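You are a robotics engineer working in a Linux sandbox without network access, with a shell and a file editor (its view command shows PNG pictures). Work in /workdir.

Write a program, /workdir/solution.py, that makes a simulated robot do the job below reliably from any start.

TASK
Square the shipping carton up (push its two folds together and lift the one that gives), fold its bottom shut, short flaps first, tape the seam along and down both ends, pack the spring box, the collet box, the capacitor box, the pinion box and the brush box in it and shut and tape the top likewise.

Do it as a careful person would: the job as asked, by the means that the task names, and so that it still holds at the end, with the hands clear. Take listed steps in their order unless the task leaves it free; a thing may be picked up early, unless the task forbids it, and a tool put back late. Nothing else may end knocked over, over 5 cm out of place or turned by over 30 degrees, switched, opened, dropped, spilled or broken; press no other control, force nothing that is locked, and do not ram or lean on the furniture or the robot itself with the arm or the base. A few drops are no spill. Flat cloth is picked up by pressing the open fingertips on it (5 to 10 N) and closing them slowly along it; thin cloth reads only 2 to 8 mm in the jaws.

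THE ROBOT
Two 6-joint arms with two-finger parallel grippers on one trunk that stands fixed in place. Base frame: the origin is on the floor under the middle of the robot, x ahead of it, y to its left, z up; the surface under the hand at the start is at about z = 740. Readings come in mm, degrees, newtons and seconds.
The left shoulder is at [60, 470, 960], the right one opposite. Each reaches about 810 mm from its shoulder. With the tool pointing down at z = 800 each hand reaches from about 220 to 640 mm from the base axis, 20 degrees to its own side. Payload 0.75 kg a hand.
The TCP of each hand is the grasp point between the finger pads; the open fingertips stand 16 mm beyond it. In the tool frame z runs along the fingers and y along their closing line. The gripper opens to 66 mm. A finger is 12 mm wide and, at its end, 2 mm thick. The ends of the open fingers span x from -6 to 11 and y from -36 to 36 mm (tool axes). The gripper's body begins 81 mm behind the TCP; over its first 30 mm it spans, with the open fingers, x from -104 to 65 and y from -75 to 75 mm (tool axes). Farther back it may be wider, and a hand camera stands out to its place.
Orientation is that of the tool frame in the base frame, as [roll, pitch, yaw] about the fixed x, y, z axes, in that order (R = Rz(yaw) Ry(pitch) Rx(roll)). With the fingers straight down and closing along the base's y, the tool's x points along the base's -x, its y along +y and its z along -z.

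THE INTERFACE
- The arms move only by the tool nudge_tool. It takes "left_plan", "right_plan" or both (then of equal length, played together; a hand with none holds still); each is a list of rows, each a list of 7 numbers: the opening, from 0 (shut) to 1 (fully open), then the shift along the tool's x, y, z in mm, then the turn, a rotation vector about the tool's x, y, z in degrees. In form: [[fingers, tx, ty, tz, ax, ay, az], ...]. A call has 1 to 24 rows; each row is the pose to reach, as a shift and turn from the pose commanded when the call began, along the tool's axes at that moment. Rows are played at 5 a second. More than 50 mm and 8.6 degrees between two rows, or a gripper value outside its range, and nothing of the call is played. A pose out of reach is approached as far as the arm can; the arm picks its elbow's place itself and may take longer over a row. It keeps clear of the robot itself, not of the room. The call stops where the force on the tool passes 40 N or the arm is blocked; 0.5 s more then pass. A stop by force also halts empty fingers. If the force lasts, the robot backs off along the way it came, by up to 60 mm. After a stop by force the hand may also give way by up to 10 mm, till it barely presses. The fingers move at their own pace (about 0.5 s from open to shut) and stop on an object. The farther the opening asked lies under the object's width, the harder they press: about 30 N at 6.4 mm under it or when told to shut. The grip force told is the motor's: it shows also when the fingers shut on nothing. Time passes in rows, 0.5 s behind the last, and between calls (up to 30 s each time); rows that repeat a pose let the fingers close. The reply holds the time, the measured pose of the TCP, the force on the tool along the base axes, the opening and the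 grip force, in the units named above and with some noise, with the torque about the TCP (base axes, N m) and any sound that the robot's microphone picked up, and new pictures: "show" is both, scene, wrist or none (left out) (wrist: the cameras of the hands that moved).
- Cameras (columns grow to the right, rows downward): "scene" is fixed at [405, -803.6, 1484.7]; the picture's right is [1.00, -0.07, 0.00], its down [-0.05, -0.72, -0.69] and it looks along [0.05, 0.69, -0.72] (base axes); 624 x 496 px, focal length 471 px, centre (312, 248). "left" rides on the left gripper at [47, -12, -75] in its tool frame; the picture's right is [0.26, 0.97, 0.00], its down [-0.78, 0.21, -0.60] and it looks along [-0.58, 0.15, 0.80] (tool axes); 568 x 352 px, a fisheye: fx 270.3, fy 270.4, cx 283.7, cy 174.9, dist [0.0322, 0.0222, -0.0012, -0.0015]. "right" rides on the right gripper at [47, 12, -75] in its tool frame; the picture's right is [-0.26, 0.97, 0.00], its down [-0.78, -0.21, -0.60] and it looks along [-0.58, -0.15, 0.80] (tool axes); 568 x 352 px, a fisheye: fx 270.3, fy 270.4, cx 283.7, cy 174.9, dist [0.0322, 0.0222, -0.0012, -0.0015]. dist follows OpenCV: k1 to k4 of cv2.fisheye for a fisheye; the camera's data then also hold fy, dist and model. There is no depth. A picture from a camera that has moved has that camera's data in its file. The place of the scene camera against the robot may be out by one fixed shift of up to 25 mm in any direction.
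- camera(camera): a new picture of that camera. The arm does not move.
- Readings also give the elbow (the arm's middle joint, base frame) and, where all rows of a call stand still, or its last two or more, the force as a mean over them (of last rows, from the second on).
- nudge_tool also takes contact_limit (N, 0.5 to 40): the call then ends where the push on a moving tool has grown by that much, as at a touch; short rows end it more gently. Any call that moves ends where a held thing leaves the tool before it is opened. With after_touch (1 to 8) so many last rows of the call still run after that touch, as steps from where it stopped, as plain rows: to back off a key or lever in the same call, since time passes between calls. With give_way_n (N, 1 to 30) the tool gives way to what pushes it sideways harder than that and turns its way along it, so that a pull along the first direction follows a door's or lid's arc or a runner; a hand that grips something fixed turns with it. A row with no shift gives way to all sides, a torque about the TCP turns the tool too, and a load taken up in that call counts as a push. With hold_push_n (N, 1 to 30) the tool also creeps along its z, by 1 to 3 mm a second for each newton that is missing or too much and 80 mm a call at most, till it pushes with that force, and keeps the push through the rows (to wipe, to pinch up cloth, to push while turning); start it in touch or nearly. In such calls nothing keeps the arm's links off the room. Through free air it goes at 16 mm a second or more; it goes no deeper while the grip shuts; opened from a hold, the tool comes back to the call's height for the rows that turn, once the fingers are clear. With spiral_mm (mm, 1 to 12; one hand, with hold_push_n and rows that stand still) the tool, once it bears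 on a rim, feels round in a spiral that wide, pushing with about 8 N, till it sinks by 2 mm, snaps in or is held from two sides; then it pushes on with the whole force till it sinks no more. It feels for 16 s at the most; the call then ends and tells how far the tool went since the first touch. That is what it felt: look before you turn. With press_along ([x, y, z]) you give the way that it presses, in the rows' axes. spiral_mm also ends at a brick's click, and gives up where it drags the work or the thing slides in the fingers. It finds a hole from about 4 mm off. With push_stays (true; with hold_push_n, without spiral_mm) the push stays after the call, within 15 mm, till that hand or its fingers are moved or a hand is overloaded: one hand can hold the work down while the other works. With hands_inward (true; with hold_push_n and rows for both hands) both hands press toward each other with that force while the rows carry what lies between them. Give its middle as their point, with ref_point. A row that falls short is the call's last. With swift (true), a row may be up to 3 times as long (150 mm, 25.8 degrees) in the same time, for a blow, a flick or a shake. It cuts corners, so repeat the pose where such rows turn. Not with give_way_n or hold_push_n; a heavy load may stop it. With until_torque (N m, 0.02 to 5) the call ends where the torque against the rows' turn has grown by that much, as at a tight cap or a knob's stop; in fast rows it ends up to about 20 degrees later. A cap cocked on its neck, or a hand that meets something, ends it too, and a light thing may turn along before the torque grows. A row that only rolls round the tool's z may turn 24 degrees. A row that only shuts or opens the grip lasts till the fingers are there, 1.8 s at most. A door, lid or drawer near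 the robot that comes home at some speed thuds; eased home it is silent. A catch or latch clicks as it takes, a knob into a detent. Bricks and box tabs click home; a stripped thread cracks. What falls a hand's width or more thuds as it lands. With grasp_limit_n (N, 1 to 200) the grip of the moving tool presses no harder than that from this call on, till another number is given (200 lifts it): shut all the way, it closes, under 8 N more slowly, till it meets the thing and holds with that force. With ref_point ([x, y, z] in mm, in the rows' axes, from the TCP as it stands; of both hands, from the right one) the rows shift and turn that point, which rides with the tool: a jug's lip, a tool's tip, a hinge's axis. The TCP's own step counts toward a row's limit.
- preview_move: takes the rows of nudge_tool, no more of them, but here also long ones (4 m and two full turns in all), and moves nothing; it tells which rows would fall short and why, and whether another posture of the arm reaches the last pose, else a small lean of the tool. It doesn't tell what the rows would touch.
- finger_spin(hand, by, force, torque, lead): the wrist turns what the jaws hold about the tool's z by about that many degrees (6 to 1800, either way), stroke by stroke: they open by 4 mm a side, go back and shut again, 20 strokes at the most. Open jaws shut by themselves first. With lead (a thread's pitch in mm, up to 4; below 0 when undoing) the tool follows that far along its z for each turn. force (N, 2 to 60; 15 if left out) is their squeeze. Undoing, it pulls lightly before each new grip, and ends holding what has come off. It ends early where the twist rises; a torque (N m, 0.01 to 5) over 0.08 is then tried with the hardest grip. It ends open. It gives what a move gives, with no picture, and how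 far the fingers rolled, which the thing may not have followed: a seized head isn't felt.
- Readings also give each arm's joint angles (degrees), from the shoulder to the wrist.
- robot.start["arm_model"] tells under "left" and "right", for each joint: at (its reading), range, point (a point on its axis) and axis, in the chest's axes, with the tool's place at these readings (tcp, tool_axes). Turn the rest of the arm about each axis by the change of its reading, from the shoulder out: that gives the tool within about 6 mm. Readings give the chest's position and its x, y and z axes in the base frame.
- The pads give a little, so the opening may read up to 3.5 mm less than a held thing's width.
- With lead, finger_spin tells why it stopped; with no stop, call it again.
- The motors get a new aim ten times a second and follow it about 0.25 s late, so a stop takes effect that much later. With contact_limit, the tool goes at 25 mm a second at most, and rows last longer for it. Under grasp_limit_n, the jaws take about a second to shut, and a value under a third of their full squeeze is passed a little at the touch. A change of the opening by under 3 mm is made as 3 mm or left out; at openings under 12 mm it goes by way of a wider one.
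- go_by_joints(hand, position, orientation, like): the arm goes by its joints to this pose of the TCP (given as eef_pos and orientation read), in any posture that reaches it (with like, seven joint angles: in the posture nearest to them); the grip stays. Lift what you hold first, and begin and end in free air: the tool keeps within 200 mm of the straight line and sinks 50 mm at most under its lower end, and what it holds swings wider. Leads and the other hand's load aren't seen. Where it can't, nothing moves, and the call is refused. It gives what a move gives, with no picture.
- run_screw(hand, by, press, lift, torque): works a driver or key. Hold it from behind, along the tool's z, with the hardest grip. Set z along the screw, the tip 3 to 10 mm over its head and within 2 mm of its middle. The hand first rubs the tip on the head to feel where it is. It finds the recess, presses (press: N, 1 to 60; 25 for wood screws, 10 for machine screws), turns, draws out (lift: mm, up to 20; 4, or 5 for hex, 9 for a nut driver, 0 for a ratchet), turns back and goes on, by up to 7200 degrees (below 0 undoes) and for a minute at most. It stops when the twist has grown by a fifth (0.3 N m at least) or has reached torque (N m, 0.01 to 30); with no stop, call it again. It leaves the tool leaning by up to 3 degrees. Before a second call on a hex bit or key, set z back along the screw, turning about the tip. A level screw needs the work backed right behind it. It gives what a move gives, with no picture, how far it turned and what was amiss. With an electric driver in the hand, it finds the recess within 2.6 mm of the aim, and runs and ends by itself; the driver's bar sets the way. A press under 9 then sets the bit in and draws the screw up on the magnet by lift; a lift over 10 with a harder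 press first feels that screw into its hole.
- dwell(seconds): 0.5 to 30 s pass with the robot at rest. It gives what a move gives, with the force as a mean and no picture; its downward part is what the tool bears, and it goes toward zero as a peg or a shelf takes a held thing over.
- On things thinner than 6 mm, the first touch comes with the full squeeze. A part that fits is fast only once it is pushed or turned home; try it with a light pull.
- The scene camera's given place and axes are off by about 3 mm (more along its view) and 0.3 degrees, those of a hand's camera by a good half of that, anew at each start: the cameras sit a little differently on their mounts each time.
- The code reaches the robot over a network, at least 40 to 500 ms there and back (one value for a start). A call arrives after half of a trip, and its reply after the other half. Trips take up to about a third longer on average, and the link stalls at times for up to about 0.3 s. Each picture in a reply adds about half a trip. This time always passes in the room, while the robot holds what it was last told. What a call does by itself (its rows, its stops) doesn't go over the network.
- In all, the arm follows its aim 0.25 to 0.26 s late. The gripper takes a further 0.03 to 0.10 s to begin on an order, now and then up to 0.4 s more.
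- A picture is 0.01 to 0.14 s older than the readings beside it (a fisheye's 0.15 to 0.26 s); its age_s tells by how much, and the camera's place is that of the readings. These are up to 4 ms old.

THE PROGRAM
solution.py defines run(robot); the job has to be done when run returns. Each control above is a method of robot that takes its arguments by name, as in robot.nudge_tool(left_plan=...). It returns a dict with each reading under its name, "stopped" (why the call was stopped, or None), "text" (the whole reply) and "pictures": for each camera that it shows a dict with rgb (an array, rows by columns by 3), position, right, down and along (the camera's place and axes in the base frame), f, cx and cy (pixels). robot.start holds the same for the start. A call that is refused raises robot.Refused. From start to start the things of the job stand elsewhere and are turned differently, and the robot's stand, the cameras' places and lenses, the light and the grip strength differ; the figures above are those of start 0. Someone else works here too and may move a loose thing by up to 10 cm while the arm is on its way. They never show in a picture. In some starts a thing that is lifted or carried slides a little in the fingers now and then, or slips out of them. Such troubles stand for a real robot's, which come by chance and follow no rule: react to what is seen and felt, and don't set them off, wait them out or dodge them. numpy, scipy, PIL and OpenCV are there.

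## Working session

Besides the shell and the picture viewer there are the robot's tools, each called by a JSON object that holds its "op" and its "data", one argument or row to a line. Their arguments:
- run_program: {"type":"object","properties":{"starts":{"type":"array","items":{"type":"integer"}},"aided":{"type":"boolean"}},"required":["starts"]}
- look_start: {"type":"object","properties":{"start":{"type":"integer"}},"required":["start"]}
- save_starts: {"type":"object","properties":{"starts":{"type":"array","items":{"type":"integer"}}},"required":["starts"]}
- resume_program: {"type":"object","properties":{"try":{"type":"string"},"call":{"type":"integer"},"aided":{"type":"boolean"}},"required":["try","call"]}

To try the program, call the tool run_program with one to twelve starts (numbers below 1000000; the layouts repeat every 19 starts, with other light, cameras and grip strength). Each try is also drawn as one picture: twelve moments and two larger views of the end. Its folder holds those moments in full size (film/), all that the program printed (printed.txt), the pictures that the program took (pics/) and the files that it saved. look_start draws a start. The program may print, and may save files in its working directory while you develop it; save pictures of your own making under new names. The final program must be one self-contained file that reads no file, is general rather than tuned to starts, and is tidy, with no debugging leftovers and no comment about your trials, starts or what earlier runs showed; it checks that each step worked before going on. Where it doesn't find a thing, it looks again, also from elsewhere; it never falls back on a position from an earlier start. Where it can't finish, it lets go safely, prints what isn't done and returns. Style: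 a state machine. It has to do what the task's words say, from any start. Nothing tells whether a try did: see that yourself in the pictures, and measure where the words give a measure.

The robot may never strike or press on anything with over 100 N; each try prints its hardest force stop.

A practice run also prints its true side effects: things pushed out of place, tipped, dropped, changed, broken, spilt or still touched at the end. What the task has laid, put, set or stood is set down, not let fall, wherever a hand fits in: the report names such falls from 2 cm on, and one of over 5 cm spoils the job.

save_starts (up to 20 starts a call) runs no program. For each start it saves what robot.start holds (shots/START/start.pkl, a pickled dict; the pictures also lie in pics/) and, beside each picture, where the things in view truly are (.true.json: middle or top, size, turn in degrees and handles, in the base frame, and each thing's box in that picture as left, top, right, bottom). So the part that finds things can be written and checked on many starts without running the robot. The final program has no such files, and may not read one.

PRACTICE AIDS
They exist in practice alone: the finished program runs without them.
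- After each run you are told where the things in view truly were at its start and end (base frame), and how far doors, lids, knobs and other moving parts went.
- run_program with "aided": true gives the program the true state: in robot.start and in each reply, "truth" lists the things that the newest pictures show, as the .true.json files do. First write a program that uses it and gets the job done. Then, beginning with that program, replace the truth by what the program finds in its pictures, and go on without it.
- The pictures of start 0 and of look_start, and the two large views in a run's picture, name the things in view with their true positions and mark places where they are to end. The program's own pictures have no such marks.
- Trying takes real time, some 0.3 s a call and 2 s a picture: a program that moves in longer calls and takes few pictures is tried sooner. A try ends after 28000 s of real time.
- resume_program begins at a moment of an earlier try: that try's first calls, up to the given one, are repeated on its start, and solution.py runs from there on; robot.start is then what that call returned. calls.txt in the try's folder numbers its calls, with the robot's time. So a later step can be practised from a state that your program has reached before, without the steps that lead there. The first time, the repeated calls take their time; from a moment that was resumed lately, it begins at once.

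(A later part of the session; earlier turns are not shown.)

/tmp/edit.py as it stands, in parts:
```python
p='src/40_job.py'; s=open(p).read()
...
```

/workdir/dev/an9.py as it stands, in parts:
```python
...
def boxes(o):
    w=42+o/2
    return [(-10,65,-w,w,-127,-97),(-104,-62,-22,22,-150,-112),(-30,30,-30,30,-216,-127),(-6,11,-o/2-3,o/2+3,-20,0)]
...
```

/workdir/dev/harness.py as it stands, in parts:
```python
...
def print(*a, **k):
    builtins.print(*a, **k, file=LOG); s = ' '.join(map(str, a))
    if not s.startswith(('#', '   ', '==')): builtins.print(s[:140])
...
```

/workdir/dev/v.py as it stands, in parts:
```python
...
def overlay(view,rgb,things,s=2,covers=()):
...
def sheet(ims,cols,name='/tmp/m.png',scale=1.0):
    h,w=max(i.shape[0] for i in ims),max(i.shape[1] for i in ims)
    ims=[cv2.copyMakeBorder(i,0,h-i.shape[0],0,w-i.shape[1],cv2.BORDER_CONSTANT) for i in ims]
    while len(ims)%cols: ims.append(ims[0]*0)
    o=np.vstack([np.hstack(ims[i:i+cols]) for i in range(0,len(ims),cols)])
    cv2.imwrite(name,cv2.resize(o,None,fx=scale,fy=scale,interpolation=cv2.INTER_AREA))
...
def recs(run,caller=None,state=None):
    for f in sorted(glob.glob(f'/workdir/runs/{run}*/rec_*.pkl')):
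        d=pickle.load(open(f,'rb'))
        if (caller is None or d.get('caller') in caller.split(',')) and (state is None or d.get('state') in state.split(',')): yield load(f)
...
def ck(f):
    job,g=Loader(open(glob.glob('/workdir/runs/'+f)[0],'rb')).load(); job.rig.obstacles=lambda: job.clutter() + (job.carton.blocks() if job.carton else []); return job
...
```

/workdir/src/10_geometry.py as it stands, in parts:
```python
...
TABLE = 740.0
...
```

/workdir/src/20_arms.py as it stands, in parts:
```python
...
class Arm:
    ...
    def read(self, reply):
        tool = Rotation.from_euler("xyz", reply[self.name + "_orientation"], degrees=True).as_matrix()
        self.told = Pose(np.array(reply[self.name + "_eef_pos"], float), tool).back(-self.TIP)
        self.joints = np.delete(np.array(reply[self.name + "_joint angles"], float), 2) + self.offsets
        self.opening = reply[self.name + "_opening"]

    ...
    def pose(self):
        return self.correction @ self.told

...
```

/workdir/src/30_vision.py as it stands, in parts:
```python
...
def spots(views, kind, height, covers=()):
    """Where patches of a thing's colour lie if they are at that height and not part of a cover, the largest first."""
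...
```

```bash
cd /workdir; sed -n 720,1025p src/40_job.py; cat dev/v.py
```

```text
        tool = -unit(Z + along * np.tan(np.radians(lengthwise)) + side * across * np.tan(np.radians(outward)))
        place, normal = flap.at([0, 4 * face, radius]), face * flap.R[:, 1]
        if face > 0 > bend:
            place, normal = flap.at([0, 4, Carton.FLAP]) - (Carton.FLAP - radius) * Z, side * across
        return Goal(Pose(place - 25 * along, axes(tool, -side * along)), 0.0, -force * normal)

    # For each hand and face: how far the wrist may lean along the carton and away from it.
    SLANTS = {("left", 1): [(-42, 38), (-48, 40), (-53, 42)], ("right", 1): [(15, 32), (25, 35), (5, 32)],
              ("left", -1): [(-38, 0), (-45, 0), (-52, 0)], ("right", -1): [(30, 5), (20, 5)]}

    def push_long(self, face, final):
        """Pushes both long flaps to a bend, from which they spring back. A flap that is shut already is held down first."""
        rig, carton = self.rig, self.carton
        starts = {self.left: carton.bends[Carton.LEFT], self.right: carton.bends[Carton.RIGHT]}
        holding = [arm for arm in starts if starts[arm] > 40 and face > 0]

        def beside(arm, slant):
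            touch = self.long_finger(arm, starts[arm], 58, 1, slant, face)
            return touch.pose - 20 * touch.push

        def pushing(arm, bend):
            if arm in holding:
                return self.long_finger(arm, 90, 62, 16, slants[arm])
            gone = max(face * (bend - starts[arm]), 0)
            force = np.interp(gone, [0, 20, 70, 90], [2, 5, 6, 9])
            return self.long_finger(arm, starts[arm] + face * gone, 59 + 3 * face, force, slants[arm], face)

        def way(arm, slant):
            return [beside(arm, slant) + 75 * Z, beside(arm, slant), self.long_finger(arm, final, 58, 0, slant, face).pose]

        slants = {arm: rig.begin(arm, {slant: way(arm, slant) for slant in self.SLANTS[arm.name, face]}, 0.0, enough=10)
                  for arm in starts}
        self.note(list(slants.values()))
        self.confirm(*starts)
        self.expect(carton.bent([Carton.LEFT, Carton.RIGHT], 0.59 * final))
        rig.move({arm: beside(arm, slants[arm]) for arm in starts})
        rig.settle(rig.arms, 3)
        for arm in holding:
            rig.move({arm: [self.long_finger(arm, 70, 60, 4, slants[arm]), pushing(arm, 90)]}, step=8)
        bends = np.arange(final, face * min(face * start for start in starts.values()), -14 * face)[::-1]
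        rig.insist([{arm: pushing(arm, bend) for arm in starts} for bend in bends], 6 if face > 0 else 0)
        rig.wait(12)
        release = ((62, 55), (33, 58), (10, 125))
        rig.move({arm: [self.long_finger(arm, face * bend, radius, 0, slants[arm], face) for bend, radius in release]
                  for arm in starts}, step=12)
        self.done()

    def splay(self):
        """Spreads the long flaps so that a hand fits in."""
        self.push_long(-1, -95.0)

    def fold_long(self):
        """Pushes the long flaps down; they spring back to a gable."""
        self.push_long(1, 90.0)

    def shove(self, target):
        """Slides the shut carton over the table, caged at two opposite corners between open fingers."""
        rig, carton = self.rig, self.carton

        def hand(arm, stage, choice, away=0.0):
            side, (lean, facing) = self.sides[arm], choice
            outward = side * stage.pose.R @ heading(-45)
            place = stage.corner(side, -side) + (away - 23) * outward + 12 * Z
            return Goal(leaning(place, outward, lean, facing * Z), 1.0, -2.5 * outward * (away == 0))

        def way(arm, choice):
            poses = [hand(arm, stage, choice, away).pose for stage, away in stages]
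            return [poses[0] + 70 * Z] + poses

        stages = [(carton, 22), (carton, 0), (target, 0), (target, 25)]
        choices = list(itertools.product((40, 32, 25, 48), (-1, 1)))
        chosen = {arm: rig.begin(arm, {c: way(arm, c) for c in choices}, 1.0, self.clutter(), enough=15) for arm in rig.arms}
        self.note(list(chosen.values()))
        self.confirm(*rig.arms)
        self.expect(target)
        for stage, away in stages:
            rig.move({arm: hand(arm, stage, chosen[arm], away) for arm in rig.arms}, step=8, sweep=3)
            self.note(away)
        rig.move({arm: arm.target + 80 * Z for arm in rig.arms})
        self.done()

    def swing(self):
        """Turns the carton so that both hands reach its ends."""
        self.shove(self.at_turning())

    def turn_over(self):
        """Squeezes the carton's ends between both hands and lays it on its side, the open flaps toward the robot."""
        rig, carton, pivot = self.rig, self.carton, np.array([0, -25.0, 2])
        lying = carton.pose @ Pose(np.zeros(3), turn(X, -90))
        lying = lying + (TABLE + Carton.WIDTH / 2 + Carton.BOARD - lying.p[2]) * Z + 20 * carton.pose.R[:, 1]
        start, end = carton.pose.at(pivot), lying.at(pivot)
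        stages = [(start, 0), (start + 45 * Z, 0), (start + 45 * Z, 45), (end + 30 * Z, 90), (end + 2 * Z, 90)]

        def hand(arm, stage, choice, away=0.0):
            """Fingertips grip a wall only while they stand nearly square to it."""
            (place, roll), (dip, swing, facing) = stage, choice
            outward = self.sides[arm] * carton.pose.R[:, 0]
            pose = leaning(place + (Carton.LENGTH / 2 + Carton.BOARD + 1 + away) * outward, turn(Z, -swing) @ outward, 90 - dip)
            return pose.rolled(facing + self.sides[arm] * roll)

        def way(arm, choice):
            touch = hand(arm, stages[0], choice, 22)
            return [touch + 100 * Z, touch] + [hand(arm, stage, choice) for stage in stages]

        def goals(stages, force, away=0.0):
            return {arm: [Goal(hand(arm, stage, chosen[arm], away), push=-force * side * carton.pose.R[:, 0]) for stage in stages]
                    for arm, side in self.sides.items()}

        choices = [(*slant, facing) for slant in ((8, 0), (8, 8), (13, 0), (13, 8)) for facing in range(-180, 180, 45)]
        chosen = {arm: rig.begin(arm, {c: way(arm, c) for c in choices}, 0.0, self.clutter(), enough=15) for arm in rig.arms}
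        self.note(list(chosen.values()))
        self.confirm(*rig.arms)
        self.expect(Carton(lying @ Pose(np.zeros(3), turn(X, 180)), 180 - carton.shear, (0.0,) * 4 + (90.0,) * 4))
        rig.move(goals(stages[:1], 0, 22))
        rig.settle(rig.arms)
        rig.move(goals(stages[:1], 0), step=6)
        rig.move(goals(stages[:1], 11), step=6)
        self.note("squeezed")
        for stage in stages[1:]:
            rig.move(goals([stage], 11), step=10, sweep=5)
            self.note(stage[1:])
        rig.move(goals(stages[-1:], 0, 25), step=6)
        rig.move({arm: arm.target + 120 * Z for arm in rig.arms})
        self.done()

    # ---- the tape

    def hold_gun(self, hold):
        """Notes how the hand lies in the gun's frame, or that it has let go."""
        arm, self.gun_hold = self.right, hold
        if hold is None:
            arm.load, arm.contact, arm.cargo = None, np.zeros(3), np.zeros((0, 4))
        else:
            arm.load, arm.contact = (Gun.WEIGHT, hold.local([20, 0, 0])), hold.local(Gun.ROLLER)
            arm.cargo = np.column_stack([hold.local(Gun.BALLS[:, :3]), Gun.BALLS[:, 3]])

    def gun_misplaced(self):
        return self.gun_home is not None and astray(self.gun, self.gun_home, 35, 20)

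    def spot_gun(self, guess):
        """Finds the tape gun on the table with the camera of the hand above it."""
        handle, share = self.eyes.locate(self.eyes.views("right"), "handle", Handle(guess.pose), self.clutter(but="gun"), 56)
        self.gun = Gun(handle.pose) if share >= self.eyes.PLAIN else None

    def take_gun(self):
        """Takes the tape gun by its handle; it tips in the jaws till the handle rests against the hand."""
        rig, arm, known = self.rig, self.right, self.gun
        hand = known.pose @ Gun.grip(72)
        rig.begin(arm, {0: [hand.back(100), hand, hand + 190 * Z]}, 1.0)
        misplaced = self.gun_misplaced()
        self.spot_gun(known)
        if self.gun is None or astray(self.gun, known, 30, 12):
            self.gun_home = self.gun_home if misplaced else None
            raise Setback("the tape gun is not where it was")
        self.gun_home = self.gun_home or self.gun
        hand, self.gun = self.gun.pose @ Gun.grip(72), None
        rig.move({arm: hand.back(50)})
        rig.settle([arm])
        rig.move({arm: hand}, step=12)
        rig.settle([arm])
        rig.jaws({arm: 0.0}, 8, grasp_limit_n=max(22 - 3 * self.tries["take_gun"], 12))
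        self.note("gripped")
        if not 16 < arm.opening < 28:
            raise Setback("the fingers have missed the tape gun's handle")
        self.hold_gun(Gun.grip(34))
        rig.move({arm: hand + 190 * Z}, step=10)
        rig.jaws({arm: 0.0}, grasp_limit_n=200)

    def roller(self, place, lean, push=NO_PUSH):
        """The goal that brings the gun's roller to a place in the lid's frame."""
        lid = self.carton.lid
        attitude = lid.R @ axes(-Y, X * sin(lean) - Z * cos(lean))
        gun = Pose(lid.at(place + self.seam_shift) - attitude @ Gun.ROLLER, attitude)
        return Goal(gun @ self.gun_hold, 0.0, lid.R @ push)

    def land(self, place, normal, lean, force):
        """Sets the roller on a face with a force, and notes where the face is felt."""
        rig, arm = self.rig, self.right
        rig.move({arm: self.roller(place + 20 * normal, lean)}, step=12)
        rig.settle([arm])
        rig.move({arm: self.roller(place + 3 * normal, lean)}, step=5)
        self.note("near")
        for _ in range(4):
            rig.move({arm: self.roller(place, lean, -force * normal)}, step=5)
            short = (arm.pose.at(arm.contact) - arm.target.at(arm.contact)) @ self.carton.lid.R @ normal
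            self.seam_shift += short * normal
            self.note(("land", round(short)))
            if abs(self.seam_shift @ normal) > 36:
                raise Setback("the roller does not meet the carton")
            if abs(short) < 2.5:
                return

    def stroke(self, start, end, normal, lean, overrun=0):
        """Rolls tape on between two places on a face; where the tape is not heard to run, it tries beside that."""
        rig, arm = self.rig, self.right
        places = np.linspace(start, end, int(norm(np.subtract(end, start)) / 40) + 2) + Gun.ROLLER_RADIUS * normal
        onward, done, middle = unit(places[1] - places[0]), 0, self.seam_shift[1]
        self.seam_shift[0] = 0
        for aside, force in ((0, 7), (0, 9), (14, 8), (-14, 8)):
            self.seam_shift[1], done = middle + aside, max(done - 1, 0)
            self.land(places[done], normal, lean, force)
            self.note(("pressed", self.seam_shift.round()))
            for place in places[done + 1:]:
                rips = rig.rips
                rig.move({arm: self.roller(place, lean, onward - force * normal)}, step=5)
                self.note("rolled")
                if rig.rips == rips:
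                    break
                done += 1
            else:
                place = place + overrun * onward
                rig.move({arm: self.roller(place, lean, onward - force * normal)}, step=5)
                self.note("overrun")
            rig.move({arm: self.roller(place + 20 * normal, lean)}, step=8)
            if done == len(places) - 1:
                return
        raise Setback("the tape does not take")

    def hold_lid(self, way, force):
        """Presses the long flaps flat with the left hand."""
        self.rig.move({self.left: way[:-1] + [Goal(way[-1], push=-force * Z)]}, step=9)
        self.note("held")
        if abs(self.left.pose.p[2] - way[-1].p[2] - 5) > 15:
            raise Setback("the flaps do not lie flat under the hand")

    def tape(self):
        """Rolls one strip up the far end, along the seam and down the near end, while the left hand holds the flaps."""
        rig, left, right, lid = self.rig, self.left, self.right, self.carton.lid
        end, self.seam_shift = Carton.LENGTH / 2 + Carton.BOARD, np.zeros(3)
        way = [self.roller(*goal) for goal in (([end + 40, 0, 75], 8), ([end + 30, 0, -55], 8), ([0, 0, 12], 12),
                                               ([-end, 0, 12], 12), ([-end - 30, 0, -55], 55))]
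        rig.begin(right, {0: [goal.pose for goal in way]})
        self.peer(left, lid.at([-210, -10, 165]), right.pose.at(right.contact / 2))
        hold, share = self.eyes.held_gun(self.eyes.views("scene", "left"), self.gun_hold, self.carton.blocks())
        if share >= self.eyes.FAINT - 0.1:
            self.hold_gun(hold)
        if self.gun_hold.angle_to(Gun.grip(34)) > 16:
            self.put_gun()
            raise Setback("the tape gun has not tipped against the hand")
        press = leaning(lid.at([-65, 0, 0]), lid.R @ heading(150), 45)
        edges = [self.carton.flap(flap).at([0, 0, Carton.FLAP]) for flap in (Carton.LEFT, Carton.RIGHT)]
        astride = press + (lid.local(edges)[:, 1].mean() - 5) * lid.R[:, 1]
        rig.begin(left, {0: [astride + 95 * Z, press]}, 1.0)
        self.confirm(left)
        self.expect(self.carton.bent(range(4), 90.0))
        self.fresh_tape = True
        rig.move({left: astride + 62 * Z}, step=12)
        rig.settle([left])
        self.hold_lid([Goal(astride + 35 * Z, push=-7 * Z), press], 20)
        shut, share = self.eyes.refine(self.eyes.views("scene"), "carton", self.guesses[0], self.covers())
        if share >= self.eyes.FAINT:
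            self.carton = self.carton.moved(shut.pose)
            self.expect(shut)
        self.stroke([end, 0, -49], [end, 0, -18], X, 8, overrun=24)
        rig.move({right: self.roller([end + 25, 0, 32], 10)}, step=12)
        self.stroke([end - 20, 0, 0], [5, 0, 0], Z, 12)
        aside = leaning(self.carton.lid.at([-10, 56, 0]), lid.R @ heading(135), 45)
        self.hold_lid([press + 25 * Z, Goal(aside + 25 * Z, 0.0), aside], 20)
        self.stroke([20, 0, 0], [18 - end, 0, 0], Z, 12, overrun=20)
        rig.move({right: self.roller([-end - 38, 0, 32], 55)}, step=12, sweep=4)
        self.stroke([-end, -2, -18], [-end, -2, -38], -X, 55, overrun=5)
        self.seam_shift = np.zeros(3)
        rig.move({right: [self.roller([-end - 50, 0, 25], 50), self.roller([-end - 90, 0, 70], 30)]}, step=12)
        self.note("cut")
        rig.move({left: aside + 100 * Z})
        self.done()

    def put_gun(self):
        """Lays the tape gun down where it was found."""
        rig, arm = self.rig, self.right
        down = self.gun_home.pose @ Gun.grip(72)
        self.park(self.left)
        rig.begin(arm, {0: [down + 190 * Z, down]})
        rig.move({arm: down + 3 * Z}, step=8)
        self.note("down")
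        self.hold_gun(None)
        self.gun = self.gun_home
        rig.move({arm: down}, step=5)
        rig.jaws({arm: 0.8})
        rig.move({arm: down.back(110)}, step=15)
        self.spot_gun(self.gun_home)

    def check_tape(self):
        """Looks whether the tape runs all along the seam and down both ends; if not, from lower down too, as it may glare."""
        shut, views, self.fresh_tape = self.carton.bent(range(4), 90.0), [], False
        for left, right in (([-300, 90, 200], [225, -160, 165]), ([-270, 130, 130], [215, -170, 100])):
            self.peer(self.left, shut.lid.at(left), shut.lid.at([-80, 0, 0]))
            self.peer(self.right, shut.lid.at(right), shut.lid.at([95, 0, 0]))
            views += self.eyes.views("scene", "left", "right")
            if self.eyes.tape_is_whole(views, shut, 50 if self.tries["check_tape"] < 3 else 30):
                self.carton, self.taped = shut, self.taped + 1
                return self.tries.clear()
        self.expect()
        raise Setback("the tape is not whole")

    def note(self, what):
        pass


def run(robot):
    Job(robot).run()
"""offline vision helpers"""
import sys,glob,pickle,json,time
exec(compile(''.join(open(f).read() for f in sorted(glob.glob('/workdir/src/*.py'))),'src','exec'))
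np.set_printoptions(suppress=True, precision=1, linewidth=200)
def truth(s):
    T={}
    for c in('scene','left','right'):
        for t in json.load(open(f'/workdir/shots/{s}/pics/000_{c}.true.json'))['things']: T[t['name']]=t
    return T
def overlay(view,rgb,things,s=2,covers=()):
    im=cv2.resize(np.ascontiguousarray(rgb[:,:,::-1]),None,fx=s,fy=s,interpolation=cv2.INTER_CUBIC)
    m=cv2.resize(view.clear,None,fx=s,fy=s,interpolation=cv2.INTER_NEAREST)<0.5
    im[m]=im[m]*0.8+np.array([35,0,20])
    for kind,thing in things:
        e=edges_in(view,kind,thing.blocks(),covers)
        ok=contrasts(view,kind,e,2).max(1)>0.3
        for p,o,k in zip(e.pixel,e.outline,ok):
            cv2.circle(im,(((p+0.5)*s-0.5)*16).astype(int),18,((0,255,0) if o else (255,160,0)) if k else ((0,0,255) if o else (255,0,255)),-1,cv2.LINE_AA,4)
    return im
I=upright(np.zeros(3),0)
def sheet(ims,cols,name='/tmp/m.png',scale=1.0):
    h,w=max(i.shape[0] for i in ims),max(i.shape[1] for i in ims)
    ims=[cv2.copyMakeBorder(i,0,h-i.shape[0],0,w-i.shape[1],cv2.BORDER_CONSTANT) for i in ims]
    while len(ims)%cols: ims.append(ims[0]*0)
    o=np.vstack([np.hstack(ims[i:i+cols]) for i in range(0,len(ims),cols)])
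    cv2.imwrite(name,cv2.resize(o,None,fx=scale,fy=scale,interpolation=cv2.INTER_AREA))
class Plain(namedtuple('Plain','pose half')):
    def blocks(s): return [Block(s.pose,s.half)]
def flat_truth(T):
    t=T['shipping carton']; R=axes(-turn(Z,t['yaw'])@Y,heading(t['yaw']))
    return Carton(Pose(np.array(t['centre'])+R@[75,4.6,0],R),2.0,(0.0,)*8)
h=open('/workdir/dev/harness.py').read(); exec(h[h.index('def true_carton'):h.index('class Dev')])
def unplain(v):
    if isinstance(v,tuple) and v and isinstance(v[0],str): return globals()[v[0]](*[unplain(u) for u in v[1:]])
    if isinstance(v,dict): return {k:unplain(u) for k,u in v.items()}
    return [unplain(u) for u in v] if isinstance(v,list) else v
class Rec: pass
def load(f):
    r=Rec(); r.__dict__=pickle.load(open(f,'rb')); r.n=int(f[-8:-4]); r.name=f.split('/')[-2]+':%d'%r.n
    for k in('carton','guesses','boxes','gun','gun_hold','scene'): setattr(r,k,unplain(getattr(r,k)))
    r.arms=[Arm(n,r.last) for n in('left','right')]
    for a,c in zip(r.arms,r.calib): a.calibrate(*c)
    r.E=Eyes.__new__(Eyes); r.E.arms={a.name:a for a in r.arms}; r.views=[]
    for n,p in r.pics.items():
        p['rgb']=cv2.imdecode(np.frombuffer(p['rgb'],np.uint8),1)[:,:,::-1]
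        v=View(n,p,r.scene if n=='scene' else r.E.arms[n].correction,r.arms); v.table=r.table[n]; v.rgb=p['rgb']; r.views.append(v)
    r.covers=[b.blocks()[0] for b in r.boxes.values()]+(r.gun.bulk() if r.gun and r.gun_hold is None else [])
    def true(e=None):
        c=true_carton(r.truth,e or (r.guesses or [r.carton])[0]); return c.moved(c.pose+r.gauge)
    r.true=true
    return r
def recs(run,caller=None,state=None):
    for f in sorted(glob.glob(f'/workdir/runs/{run}*/rec_*.pkl')):
        d=pickle.load(open(f,'rb'))
        if (caller is None or d.get('caller') in caller.split(',')) and (state is None or d.get('state') in state.split(',')): yield load(f)
def rec(run,n): return load(glob.glob(f'/workdir/runs/{run}*/rec_{n:04d}.pkl')[0])
class Loader(pickle.Unpickler):
    def find_class(s, m, n): return globals()[n] if n in globals() and not m.startswith(('numpy', 'scipy', 'builtins', 'collections')) else super().find_class(m, n)
def ck(f):
    job,g=Loader(open(glob.glob('/workdir/runs/'+f)[0],'rb')).load(); job.rig.obstacles=lambda: job.clutter() + (job.carton.blocks() if job.carton else []); return job
def why(arm,poses,blocks=()):
    way=poses[:1]
    for pose in poses[1:]:
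        count = int(max(way[-1].angle_to(pose) / 12, norm(pose.p - way[-1].p) / 50)) + 1
        way += [way[-1].toward(pose, (i + 1) / count) for i in range(count)]
    e=arm.ease(poses,blocks); Q=[]
    for p in way:
        q=arm.posture(arm.within_reach(p)); Q.append(q)
    Q=np.array(Q)
    return f"ease {e:.0f} slack {min(arm.slack(p) for p in way):.0f} room {arm.room(way,[arm.BENCH,arm.TABLE_TOP,*blocks]):.0f} margin {min(arm.margin(q) for q in Q):.0f} lo {Q.min(0).round()} hi {Q.max(0).round()}"
```

```bash
cd /workdir; cat src/15_things.py; ls runs/116_start1014/ck*; sed -n 1,60p runs/116_start1014/log.txt | cut -c1-160
```

```text
# ---------------------------------------------------------------- the things

class Carton(namedtuple("Carton", "pose shear bends")):
    """A tube of four walls with a flap at either end of each.

    The pose is that of the tube's middle, with x along the long walls and z toward the flaps that are worked on.
    The shear is the angle from the long walls to the short ones. Walls count from the short one at +x round z;
    the bends are those of their flaps at +z, then at -z, inward from the wall's plane.
    """

    LENGTH, WIDTH, HEIGHT, FLAP, BOARD = 220.0, 150.0, 97.0, 75.0, 4.0
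    ON_FLAPS, ON_BOTTOM = 124.0, 50.5
    FAR, LEFT, NEAR, RIGHT = range(4)

    def corner(self, end, side):
        return self.pose.at(end * self.LENGTH / 2 * X + side * self.WIDTH / 2 * heading(self.shear))

    def width(self, wall):
        return self.LENGTH if wall % 2 else self.WIDTH

    def wall(self, wall):
        """The frame in the middle of a wall: y points outward, z as the carton's."""
        outward = heading([self.shear - 90, 90, self.shear + 90, 270][wall])
        middle = (1 if wall < 2 else -1) * (self.WIDTH / 2 * heading(self.shear) if wall % 2 else self.LENGTH / 2 * X)
        return self.pose @ Pose(middle + outward * self.BOARD / 2, axes(Z, np.cross(outward, Z)))

    def flap(self, flap, bend=None):
        """The frame in the middle of a flap's crease: y points outward, z to the free edge."""
        bend = self.bends[flap] if bend is None else bend
        end = turn(Y, 0 if flap < 4 else 180)
        crease = self.HEIGHT / 2 - (0 if flap % 2 else self.BOARD)
        return self.wall(flap % 4) @ Pose(end @ Z * crease, end @ turn(X, bend))

    def bent(self, flaps, bend):
        return self._replace(bends=tuple(bend if i in flaps else old for i, old in enumerate(self.bends)))

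    def moved(self, pose):
        return self._replace(pose=pose)

    def sheared(self, shear):
        """The carton at another shear, with its right wall where it is."""
        other = self._replace(shear=float(shear))
        return other.moved(other.pose + self.wall(self.RIGHT).p - other.wall(self.RIGHT).p)

    @property
    def yaw(self):
        return azimuth(self.pose.R[:, 0])

    @property
    def lid(self):
        """The frame in the middle of the shut flaps' outer face."""
        return self.pose.back(-self.HEIGHT / 2 - self.BOARD / 2)

    @property
    def lying(self):
        return abs(self.pose.R[2, 2]) < 0.5

    @property
    def has_bottom(self):
        return bool(self.bends[5] == 90)

    def settled(self):
        """The carton lowered or raised onto the table."""
        lowest = min(block.pose.p[2] - np.abs(block.pose.R[2]) @ block.half for block in self.blocks()[:4 if self.lying else 12])
        return self.moved(self.pose + (TABLE - lowest) * Z)

    def blocks(self):
        walls = [Block(self.wall(i), np.array([self.width(i), self.BOARD, self.HEIGHT]) / 2) for i in range(4)]
        return walls + [Block(self.flap(i).back(-self.FLAP / 2), np.array([self.width(i % 4) - 6, self.BOARD, self.FLAP]) / 2)
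                        for i in range(8)]


class Box(namedtuple("Box", "pose size")):
    """A small box; its z axis is the one that points up."""

    @staticmethod
    def shapes(name, level=TABLE):
        """A box that rests at a level: lying flat, on its side and on end."""
        sizes = [np.array(BOXES[name], float)[order] for order in ([0, 1, 2], [0, 2, 1], [1, 2, 0])]
        return [Box(upright([0, 0, level + size[2] / 2], 0), size) for size in sizes]

    def moved(self, pose):
        return self._replace(pose=pose)

    def blocks(self):
        return [Block(self.pose, self.size / 2)]

    def footprint(self):
        return self.pose.at(np.array([[1, 1, 0], [1, -1, 0], [-1, 1, 0], [-1, -1, 0]]) * self.size / 2)

    def grip(self, quarter, lean, skew=0, tilt=0):
        """A hand's pose in the box's frame, its wrist leaning away from its camera. Squeezing undoes skew and tilt."""
        place = np.array([-min(max(lean - 5, 0), 10) * (quarter % 2 == 0), 0, self.size[2] / 2 - 13])
        return upright(np.zeros(3), 90 * quarter + skew) @ Pose(place, turn(X, tilt) @ axes(X * sin(lean) - Z * cos(lean), X))


class Gun(namedtuple("Gun", "pose")):
    """The tape gun, in a frame whose x runs from the handle to the roller and whose z is along the roller."""

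    ON_SIDE, WEIGHT = 29.0, 5.0
    ROLLER, ROLLER_RADIUS = np.array([141.5, -50.5, 0]), 12.0
    BALLS = np.array([[42, 8, 0, 58], [130, -45, 0, 32], [-40, -17, 0, 25], [-130, -17, 0, 25]], float)

    def moved(self, pose):
        return self._replace(pose=pose)

    def blocks(self):
        """The coloured parts: the handle, and the roll as eight slices."""
        roll = [Block(self.pose @ upright([37, 11, 2], 22.5 * i), np.array([51.0, 10.1, 24])) for i in range(8)]
        return [Block(self.pose @ upright([-89.5, -15.5, 1], 0), np.array([64.0, 10, 18]))] + roll

    @staticmethod
    def grip(slope):
        """The hand's pose in the gun's frame."""
        return Pose(np.array([-50.0, -17, -10]), axes(X * cos(slope) - Z * sin(slope), X))

    def bulk(self):
        return self.blocks()[:1] + [Block(self.pose @ upright([60, 0, 0], 0), np.array([94.0, 63, 29]))]


class Handle(Gun):
    """What a hand's camera sees of the tape gun from close by."""

    def blocks(self):
        return [Block(self.pose @ upright([-86.5, -17, 1], 0), np.array([62.0, 10, 18]))]


BOXES = {"spring": (60, 40, 26), "collet": (70, 42, 30), "capacitor": (66, 46, 32), "pinion": (50, 50, 36),
         "brush": (56, 36, 24)}
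runs/116_start1014/ck_0000_survey.pkl
runs/116_start1014/ck_0036_seek.pkl
runs/116_start1014/ck_0044_clear.pkl
runs/116_start1014/ck_0067_clear.pkl
runs/116_start1014/ck_0086_clear.pkl
runs/116_start1014/ck_0108_clear.pkl
runs/116_start1014/ck_0110_clear.pkl
runs/116_start1014/ck_0112_clear.pkl
runs/116_start1014/ck_0114_clear.pkl
runs/116_start1014/ck_0116_clear.pkl
runs/116_start1014/ck_0118_clear.pkl
runs/116_start1014/ck_0120_clear.pkl
runs/116_start1014/ck_0122_clear.pkl
runs/116_start1014/ck_0124_clear.pkl
runs/116_start1014/ck_0126_clear.pkl
runs/116_start1014/ck_0128_clear.pkl
== #0 t=0 r=0 survey
   locate 0.95 d[-16   5   0] y0 w0 b0/0/0/0  C[ 441 -268  746] y-112 t0 w2 b-0/0/0/0 
   locate 0.96 d[-16   5   0] y0 w0 b0/0/0/0  C[ 441 -268  746] y-112 t0 w2 b-0/0/0/0 
   calibrate gauge [-0.   1.3  0.4] [-0.1 -0.5  0.4  0.  -1.3  3.5] [-7.9  2.8 -1. ] [-0.4  0.5 -0.4  1.7  1.5 -0.2] [ 4.9 -2.1  0.4] 
== #36 t=99 r=60 seek
   find gun 0.88 at [ 565. -619.  769.] ? 5s
   find spr 0.91 d[-2  2  0] y-0 
   find col 0.88 d[1 0 0] y0 
   find cap 0.93 d[4 4 0] y-1 
   find pin 0.76 d[ 531 -503    0] y-25 
   find bru 0.95 d[1 2 0] y1 
   free_places 942 [ 240. -450.] [585. 270.] 
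== #44 t=116 r=78 clear
   locate cap 0.92 d[-2 -3  0] y0 
#54 ('picked', 'capacitor', (0, -24, 0, 0)) l[-1 -1 -2]o44 C[ 441 -267  747] y-112 t0 w2 b-0/0/0/0
#61 ('down', 'capacitor') l[-2  1 -2]o44 C[ 441 -267  746] y-112 t0 w2 b-0/0/0/0 box[-462    9  205] y22 t0
   locate cap 0.92 d[-7  2  0] y-0 
== #67 t=175 r=113 clear
   locate col 0.92 d[-1 -1  0] y-0 
#76 ('picked', 'collet', (0, 0, 0, 0)) l[-2  1 -1]o41 C[ 441 -267  747] y-112 t0 w2 b-0/0/0/0
#80 ('down', 'collet') l[0 1 0]o41 C[ 441 -267  746] y-112 t0 w2 b-0/0/0/0 box[-509    8  130] y22 t1
   locate col 0.92 d[-4  2  0] y0 
== #86 t=219 r=141 clear
   locate bru 0.90 d[1 0 0] y0 
#94 ('picked', 'brush', (1, -35, 12, 0)) l[ 1  0 -2]o59 C[ 441 -267  747] y-112 t0 w2 b0/0/0/0
#102 ('down', 'brush') l[-1  0 -3]o59 C[ 441 -267  747] y-112 t0 w2 b-0/0/0/0 box[-393    7  183] y10 t1
   locate bru 0.86 d[-2  0  0] y0 
== #108 t=265 r=171 clear
clear: a box cannot be moved out of the way
== #110 t=268 r=172 clear
clear: a box cannot be moved out of the way
== #112 t=270 r=174 clear
clear: a box cannot be moved out of the way
== #114 t=272 r=175 clear
clear: a box cannot be moved out of the way
== #116 t=275 r=177 clear
clear: a box cannot be moved out of the way
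== #118 t=278 r=178 clear
clear: a box cannot be moved out of the way
== #120 t=280 r=180 clear
clear: a box cannot be moved out of the way
== #122 t=282 r=181 clear
clear: a box cannot be moved out of the way
== #124 t=285 r=183 clear
clear: a box cannot be moved out of the way
== #126 t=287 r=184 clear
clear: a box cannot be moved out of the way
== #128 t=290 r=185 clear
clear: a box cannot be moved out of the way
Giving up at 'clear': the bottom is not shut and taped; the spring box is not packed; the collet box is not packed; the capacitor box is not packed; the pinion 
end r=188 cpu=15
```

```bash
cd /workdir; cat src/20_arms.py
```

```text
# ---------------------------------------------------------------- the arms

Goal = namedtuple("Goal", "pose grip push", defaults=(None, NO_PUSH))


class Arm:
    """Kinematics and state of one arm, with a model of its soft, sticky joints.

    Poses and joint angles are the true ones: the robot's readings plus the offsets that calibration has found.
    """

    UPPER, FORE, HAND, TIP, CRANK = 305.94, 300.0, 216.0, 16.0, 11.31
    LOW = np.array([-173, -102, 6, -173, -103, -173.0])
    HIGH = np.array([173, 68, 175, 173, 124, 173.0])
    STRETCH = 601.0
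    BENCH = Block(upright([-200, 0, 400], 0), np.array([390.0, 700, 435]))
    TABLE_TOP = Block(upright([600, 0, TABLE - 50], 0), np.array([400.0, 900, 50]))

    # For each joint: N m a degree, the most that it is bent, and its lag by friction, by friction under load and by weight.
    STIFFNESS = np.radians([85, 265, 227, 48, 70, 25])
    STRAIN = np.array([5.3, 9, 9, 9, 9, 9])
    FRICTION = np.array([0.30, 0.30, 0.45, 0.2, 0.17, 0.33])
    DRAG = np.array([0, 0.055, 0, 0, 0, 0])
    SAG = np.array([0, 0.19, 0.14, 1.4, 0.65, 0])

    # The hand's shape as spheres in its own frame: x, y, z and radius.
    FINGER_BALLS = np.array([[0, 30, -12, 12], [0, -30, -12, 12], [0, 35, -55, 26], [0, -35, -55, 26]], float)
    BODY_BALLS = np.array([[0, -56, -110, 21], [0, 56, -110, 21], [0, -28, -110, 24], [0, 28, -110, 24], [51, 0, -100, 17],
                           [-82, 0, -135, 27], [-45, 0, -135, 18], [0, 0, -145, 38], [0, 0, -216, 48]], float)
    HAND_BALLS = np.vstack([FINGER_BALLS, BODY_BALLS])

    def __init__(self, name, reply):
        self.name = name
        side = 1 if name == "left" else -1
        self.shoulder = np.array([60.0, 470.0 * side, 960.0])
        self.signs = np.array([-side, 1, 1, -side, 1, -side], float)
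        self.offsets, self.base = np.zeros(6), np.zeros(3)
        self.read(reply)
        self.grip = 1.0
        self.load, self.contact = None, np.zeros(3)
        self.cargo = np.zeros((0, 4))
        self.rest()

    def read(self, reply):
        tool = Rotation.from_euler("xyz", reply[self.name + "_orientation"], degrees=True).as_matrix()
        self.told = Pose(np.array(reply[self.name + "_eef_pos"], float), tool).back(-self.TIP)
        self.joints = np.delete(np.array(reply[self.name + "_joint angles"], float), 2) + self.offsets
        self.opening = reply[self.name + "_opening"]

    def as_told(self, joints):
        """The pose that the robot takes the hand to have at these true joint angles."""
        return self.forward(joints - self.offsets) - self.base

    @property
    def correction(self):
        """What turns the robot's idea of a pose near the hand into the true one."""
        return self.forward(self.joints) @ self.as_told(self.joints).inverse()

    @property
    def pose(self):
        return self.correction @ self.told

    def calibrate(self, offsets, base):
        """Adds to the joints' offsets and to the shift of the arm's base."""
        self.offsets, self.joints, self.aim = self.offsets + offsets, self.joints + offsets, self.aim + offsets
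        self.base, self.shoulder = self.base + base, self.shoulder + base

    def rest(self):
        """Takes the measured pose for the commanded one, as the robot does after a stop."""
        self.sent, self.aim, self.push = self.told, self.joints.copy(), NO_PUSH
        self.drift, self.trim, self.synced = np.zeros(6), np.zeros(6), False

    @property
    def target(self):
        return self.forward(self.aim)

    def chain(self, joints):
        """The hand's pose, and a point and the direction of every joint's axis."""
        q = joints * self.signs
        waist = turn(Z, q[0])
        elbow = self.shoulder + waist @ turn(Y, q[1] + self.CRANK) @ Z * self.UPPER
        fore = waist @ turn(Y, q[1] + q[2] - 90)
        wrist = elbow + fore[:, 0] * self.FORE
        twisted = fore @ turn(X, q[3])
        bent = twisted @ turn(Y, q[4])
        hand = Pose(wrist + bent[:, 0] * self.HAND, bent @ turn(X, q[5]) @ turn(Y, 90))
        points = np.array([self.shoulder, self.shoulder, elbow, wrist, wrist, wrist])
        ways = np.array([Z, waist[:, 1], waist[:, 1], fore[:, 0], twisted[:, 1], bent[:, 0]])
        return hand, points, ways * self.signs[:, None]

    def forward(self, joints):
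        return self.chain(joints)[0]

    def slack(self, pose):
        """How much farther out the wrist could be; the shoulder's range shortens a low reach."""
        wrist = pose.back(self.HAND).p - self.shoulder
        rise = 90 - self.CRANK - self.HIGH[1] + 0.5 - azimuth([norm(wrist[:2]), wrist[2]])
        return min(self.STRETCH, (self.UPPER + self.FORE) * cos(max(rise, 0))) - norm(wrist)

    def posture(self, pose):
        """The joint angles for a pose, with the wrist bent forward, whatever the joints' ranges."""
        wrist = pose.back(self.HAND).p - self.shoulder
        span = min(norm(wrist), self.UPPER + self.FORE - 0.5)
        rise = np.degrees(np.arccos((self.UPPER ** 2 + span ** 2 - self.FORE ** 2) / (2 * self.UPPER * span)))
        knee = np.degrees(np.arccos((self.UPPER ** 2 + self.FORE ** 2 - span ** 2) / (2 * self.UPPER * self.FORE)))
        arm = [azimuth(wrist), azimuth([wrist[2], norm(wrist[:2])]) - rise - self.CRANK, 180 - knee + self.CRANK]
        m = (turn(Z, arm[0]) @ turn(Y, arm[1] + arm[2] - 90)).T @ pose.R @ turn(Y, -90)
        twist, roll = azimuth([-m[2, 0], m[1, 0]]), azimuth([m[0, 2], m[0, 1]])
        bend = np.degrees(np.arccos(np.clip(m[0, 0], -1, 1)))
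        return np.array(arm + [twist, bend, roll]) * self.signs

    def margin(self, joints):
        return float(min((joints - self.offsets - self.LOW).min(), (self.HIGH + self.offsets - joints).min()))

    def within_reach(self, pose):
        """The pose, leant toward the shoulder as far as the arm's length demands."""
        axis = np.cross(pose.R[:, 2], pose.p - self.shoulder)
        for lean in range(70):
            leant = pose.turned(unit(axis), lean) if lean else pose
            if self.slack(leant) >= 0:
                return leant
        raise Unreachable(f"the {self.name} arm is too short")

    def solve(self, pose):
        """The joint angles that come nearest to a pose."""
        joints = self.posture(self.within_reach(pose))
        if self.margin(joints) < -12:
            raise Unreachable(f"the {self.name} arm's joints end before {np.round(joints)}")
        return np.clip(joints, self.LOW + self.offsets, self.HIGH + self.offsets)

    def room(self, poses, blocks):
        """How far the hand's body keeps from blocks."""
        centres = np.array([pose.at(self.BODY_BALLS[:, :3]) for pose in poses])
        return min((gap(block, centres) - self.BODY_BALLS[:, 3]).min() for block in blocks)

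    def ease(self, poses, blocks=()):
        """How far the arm keeps from its limits and from blocks along a way."""
        way = poses[:1]
        for pose in poses[1:]:
            count = int(max(way[-1].angle_to(pose) / 12, norm(pose.p - way[-1].p) / 50)) + 1
            way += [way[-1].toward(pose, (i + 1) / count) for i in range(count)]
        spare = min(10 + min(self.slack(pose) for pose in way) / 3, 2 * self.room(way, [self.BENCH, self.TABLE_TOP, *blocks]))
        try:
            joints = np.array([self.posture(self.within_reach(pose)) for pose in way])
        except Unreachable:
            return -np.inf
        jump = np.abs(np.diff(joints, axis=0)).max(initial=0)
        return min(spare, min(map(self.margin, joints)) + 8, joints[:, 4].min() - 10, (70 - jump) / 1.5)

    def torques(self, joints, place, force):
        """Joint torques (N m) that a force at a place makes."""
        _, points, ways = self.chain(joints)
        return np.einsum("ij,ij->i", np.cross(place - points, force), ways) / 1000

    def command(self, joints, push):
        """The pose to command so that the arm comes to these joint angles and pushes with this force."""
        hand, points, _ = self.chain(joints)
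        weights = [((points[2] + points[3]) / 2, 8.8, 3), (hand.back(156).p, 7.8, 6), ((points[1] + points[2]) / 2, 7.8, 2)]
        gravity = sum(self.torques(joints, place, -weight * Z) * (np.arange(6) < count) for place, weight, count in weights)
        effort = self.torques(joints, hand.at(self.contact), push)
        if self.load is not None:
            effort = effort + self.torques(joints, hand.at(self.load[1]), self.load[0] * Z)
        friction = (self.FRICTION + self.DRAG * np.abs(gravity)) * self.drift
        strain = np.clip(effort / self.STIFFNESS, -self.STRAIN, self.STRAIN)
        return self.as_told(joints - self.SAG * gravity + strain + friction + self.trim)

    def balls(self, joints, laden=True):
        """Spheres (x, y, z, radius) that enclose the hand, what it holds and the arm."""
        hand, points, _ = self.chain(joints)
        local = np.vstack([self.HAND_BALLS, self.cargo]) if laden else self.HAND_BALLS
        links = np.vstack([np.linspace(points[1], points[2], 5)[2:-1], np.linspace(points[2], points[3], 6)[:-1]])
        return np.column_stack([np.vstack([hand.at(local[:, :3]), links]), np.r_[local[:, 3], np.full(len(links), 48)]])


class Rig:
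    """Moves both arms."""

    READY = np.array([5, -25, 105, 0, 85, 0.0])

    def __init__(self, robot):
        self.robot = robot
        self.left, self.right = self.arms = Arm("left", robot.start), Arm("right", robot.start)
        self.obstacles = lambda: []
        self.rips = 0

    def call(self, control, **arguments):
        reply = getattr(self.robot, control)(**arguments)
        if "left_eef_pos" in reply:
            for arm in self.arms:
                arm.read(reply)
        self.rips += sum(line.count("rip") for line in reply["text"].splitlines() if line.startswith("heard"))
        return reply

    def halt(self, reason):
        for arm in self.arms:
            arm.rest()
        raise Blocked(reason)

    def wait(self, seconds):
        self.call("dwell", seconds=seconds)

    def play(self, tracks, **options):
        """Runs tracks {arm: [(joints, grip, push), ...]} of equal length."""
        rows = {arm: [] for arm in tracks}
        for knots in zip(*tracks.values()):
            steps = {}
            for arm, (joints, grip, push) in zip(tracks, knots):
                arm.drift = np.clip(arm.drift + (joints - arm.aim) / 0.2, -1, 1)
                arm.aim, arm.grip, arm.push = joints, min(grip, 1.0), push
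                steps[arm] = (rows[arm][-1][0] if rows[arm] else arm.sent), arm.command(joints, push)
            parts = max(int(max(norm(a.back(Arm.TIP).p - b.back(Arm.TIP).p) / 46, a.angle_to(b) / 8.3)) + 1
                        for a, b in steps.values())
            for arm, (a, b) in steps.items():
                rows[arm] += [(a.toward(b, (i + 1) / parts), arm.grip) for i in range(parts)]
        count = len(next(iter(rows.values())))
        chunk = -(-count // -(-count // 24))
        for first in range(0, count, chunk):
            plans = {}
            for arm in tracks:
                origin = arm.sent.back(Arm.TIP)
                part = rows[arm][first:first + chunk]
                plans[arm.name + "_plan"] = [[float(v) for v in (grip, *origin.local(pose.back(Arm.TIP).p),
                                                                 *to_vector(origin.R.T @ pose.R))] for pose, grip in part]
                arm.sent = part[-1][0]
            reply = self.call("nudge_tool", **plans, **options)
            if reply["stopped"] or "would meet" in reply["text"].replace("would meet the robot's body", ""):
                self.halt(reply["stopped"] or "the arms would meet")
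            if "out of reach" in reply["text"]:
                for arm in tracks:
                    arm.synced = False

    def move(self, ways, step=25.0, sweep=6.0, **options):
        """Takes hands along straight lines through {arm: goal or goals}, `step` mm and `sweep` degrees a row."""
        ways = {arm: [g if isinstance(g, Goal) else Goal(g) for g in (way if isinstance(way, list) else [way])]
                for arm, way in ways.items()}
        legs = max(len(way) for way in ways.values())
        last = {arm: Goal(arm.target, arm.grip, arm.push) for arm in ways}
        tracks = {arm: [] for arm in ways}
        for leg in range(legs):
            goals = {arm: way[min(leg, len(way) - 1)] for arm, way in ways.items()}
            goals = {arm: Goal(arm.within_reach(g.pose), last[arm].grip if g.grip is None else g.grip, g.push)
                     for arm, g in goals.items()}
            count = max(int(max(norm(g.pose.p - last[arm].pose.p) / step, g.pose.angle_to(last[arm].pose) / sweep,
                                norm(g.push - last[arm].push) / 4)) + 1 for arm, g in goals.items())
            shares = list(np.arange(1, count + 1) / count)
            if leg == legs - 1:
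                shares[-1:] = [1 - 0.4 / count, 1 - 0.1 / count, 1]
            for arm, goal in goals.items():
                for share in shares:
                    joints = arm.solve(last[arm].pose.toward(goal.pose, share))
                    if np.abs(joints - (tracks[arm][-1][0] if tracks[arm] else arm.aim)).max() > 100:
                        raise Unreachable(f"the {arm.name} wrist would have to flip")
                    tracks[arm].append((joints, goal.grip, last[arm].push + share * (goal.push - last[arm].push)))
            last = goals
        self.play(tracks, **options)

    def insist(self, stages, most):
        """Takes hands through stages {arm: goal}; a hand that falls behind pushes up to `most` harder than its goal says."""
        extra = dict.fromkeys(stages[0], 0.0)
        for goals in stages:
            for _ in range(3):
                harder = {arm: goal._replace(push=goal.push + extra[arm] * unit(goal.push)) for arm, goal in goals.items()}
                self.move(harder, step=8)
                lags = {arm: (arm.target.p - arm.pose.p) @ unit(goal.push) for arm, goal in goals.items()}
                self.note(np.array(list(extra.values())))
                extra = {arm: np.clip(extra[arm] + 0.2 * lag, -2, most) for arm, lag in lags.items()}
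                if max(lags.values()) < 6:
                    break

    def jaws(self, grips, rows=4, **options):
        self.play({arm: [(arm.aim, grip, arm.push)] * rows for arm, grip in grips.items()}, **options)

    def settle(self, arms, tolerance=2.0, rounds=3):
        """Makes up for what the joints' friction has left of the way; for hands in free air."""
        for _ in range(rounds):
            astray = [arm for arm in arms if norm(arm.pose.p - arm.target.p) > tolerance]
            if not astray:
                return
            for arm in astray:
                levers = np.array([arm.torques(arm.aim, arm.pose.p, force)[:3] for force in np.eye(3)]) * np.radians(1000)
                miss = arm.target.p - arm.pose.p
                error = np.r_[np.linalg.solve(levers.T @ levers + 0.3 * np.eye(3), levers.T @ miss), 0, 0, 0]
                error[np.abs(error) < 0.05] = 0
                onward = error * arm.drift > 0.5 * np.abs(error)
                arm.trim = np.clip(arm.trim + np.where(onward, error, 0.3 * error), -1.5, 1.5)
                arm.drift = np.where(error != 0, np.sign(error), arm.drift)
            self.play({arm: [(arm.aim, arm.grip, arm.push)] * 2 for arm in astray})

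    def sync(self, arm, joints):
        """Goes to nearby joint angles by an absolute order, after which the commanded pose is known again."""
        arm.drift, arm.trim = np.sign(joints - arm.aim), np.zeros(6)
        pose = arm.command(joints, NO_PUSH)
        try:
            reply = self.call("go_by_joints", hand=arm.name, position=pose.back(Arm.TIP).p.tolist(),
                              orientation=Rotation.from_matrix(pose.R).as_euler("xyz", degrees=True).tolist(),
                              like=np.insert(joints - arm.offsets, 2, 0).tolist())
        except self.robot.Refused:
            return
        if reply["stopped"]:
            self.halt(reply["stopped"])
        arm.sent, arm.aim, arm.push, arm.synced = pose, joints, NO_PUSH, True

    def clearance(self, arm, joints, blocks):
        """How far the arm keeps from the table, the other arm and each block."""
        balls = arm.balls(joints)
        other = self.arms[arm is self.left]
        theirs = other.balls(other.aim)
        gaps = [balls[:, 2] - TABLE - 45 - balls[:, 3],
                (np.linalg.norm(balls[:, None, :3] - theirs[:, :3], axis=2) - theirs[:, 3]).min(1) - balls[:, 3]]
        gaps += [gap(block, balls[:, :3]) - balls[:, 3] for block in blocks + [arm.BENCH]]
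        return np.array([values.min() for values in gaps])

    def route(self, arm, joints):
        """Joint angles to pass on the way to `joints` so as to keep clear of everything."""
        def raised(q, height):
            pose = arm.forward(q) + height * Z
            try:
                return [arm.solve(pose)] if height else []
            except Unreachable:
                return []

        def worst(stops):
            samples = [a + (b - a) * share for a, b in zip(stops, stops[1:])
                       for share in np.linspace(0, 1, int(np.abs(b - a).max() / 6) + 2)]
            return min((self.clearance(arm, q, blocks) - enough).min() for q in samples)

        blocks = self.obstacles()
        enough = np.minimum(np.minimum(self.clearance(arm, arm.aim, blocks), self.clearance(arm, joints, blocks)) - 3, 25)
        best, most = None, -np.inf
        for middle, height in itertools.product(([], [self.READY]), (0, 60, 130, 220)):
            stops = [arm.aim] + raised(arm.aim, height) + middle + raised(joints, height) + [joints]
            room = worst(stops)
            if room > most:
                best, most = stops, room
            if room >= 0:
                break
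        return best

    def travel(self, arm, goal, grip=None, pace=7.0):
        """Takes a hand through free air to a pose or to joint angles."""
        joints = arm.solve(goal) if isinstance(goal, Pose) else goal
        stops = self.route(arm, joints)
        arm.trim = np.zeros(6)
        for a, b in zip(stops, stops[1:]):
            count = int(1.5 * (np.abs(b - a) * [1.8, 1.8, 1.6, 0.8, 1, 0.7]).max() / pace) + 2
            shares = (1 - cos(np.arange(1, count + 1) * 180 / count)) / 2
            self.play({arm: [(a + (b - a) * share, arm.grip if grip is None else grip, NO_PUSH) for share in shares]})
        if not arm.synced or np.abs(arm.joints - joints).max() > 8 or norm(arm.pose.p - arm.target.p) > 18:
            self.sync(arm, joints)
        if np.abs(arm.joints - joints).max() > 8:
            self.halt(f"the {arm.name} arm did not get there")

    def begin(self, arm, ways, grip=None, avoid=(), enough=25):
        """Takes a hand to the start of the easiest of {choice: poses}, earlier ones winning ties; gives the choice."""
        rated = {choice: arm.ease(poses, avoid) for choice, poses in ways.items()}
        choice = max(rated, key=lambda c: min(rated[c], enough))
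        if rated[choice] < -8:
            raise Unreachable(f"the {arm.name} arm finds no way to do that there")
        self.travel(arm, ways[choice][0], grip)
        return choice
```

```bash
cd /workdir; python - <<'E'
exec(open('/workdir/dev/v.py').read())
rs=list(recs('116_start1014',state='seek'))
job=ck('116_start1014/ck_0044*')
ims=[]
for r in rs:
    for v in r.views:
        ims.append(overlay(v,v.rgb,[(n,b) for n,b in job.boxes.items()],s=1.5))
        print(r.name,v.name,[p.round() for p in spots([v],'pinion',TABLE+18)])
print({n:(b.pose.p.round(),b.size) for n,b in job.boxes.items()})
sheet(ims,2)
E
```

```text
116_start1014:39 scene [array([ 630., -612.,  758.]), array([ 838., -403.,  758.]), array([ 834., -288.,  758.]), array([ 815., -165.,  758.])]
116_start1014:44 left [array([ 824., -268.,  758.]), array([325.,  87., 758.])]
116_start1014:44 right [array([ 612., -606.,  758.]), array([ 845., -337.,  758.]), array([ 841., -411.,  758.]), array([ 822., -230.,  758.])]
{'spring': (array([342., 180., 753.]), array([60., 40., 26.])), 'collet': (array([400.,  10., 755.]), array([70., 42., 30.])), 'capacitor': (array([477.,  32., 756.]), array([66., 46., 32.])), 'pinion': (array([ 838., -414.,  758.]), array([50., 50., 36.])), 'brush': (array([565., -17., 752.]), array([56., 36., 24.]))}
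```

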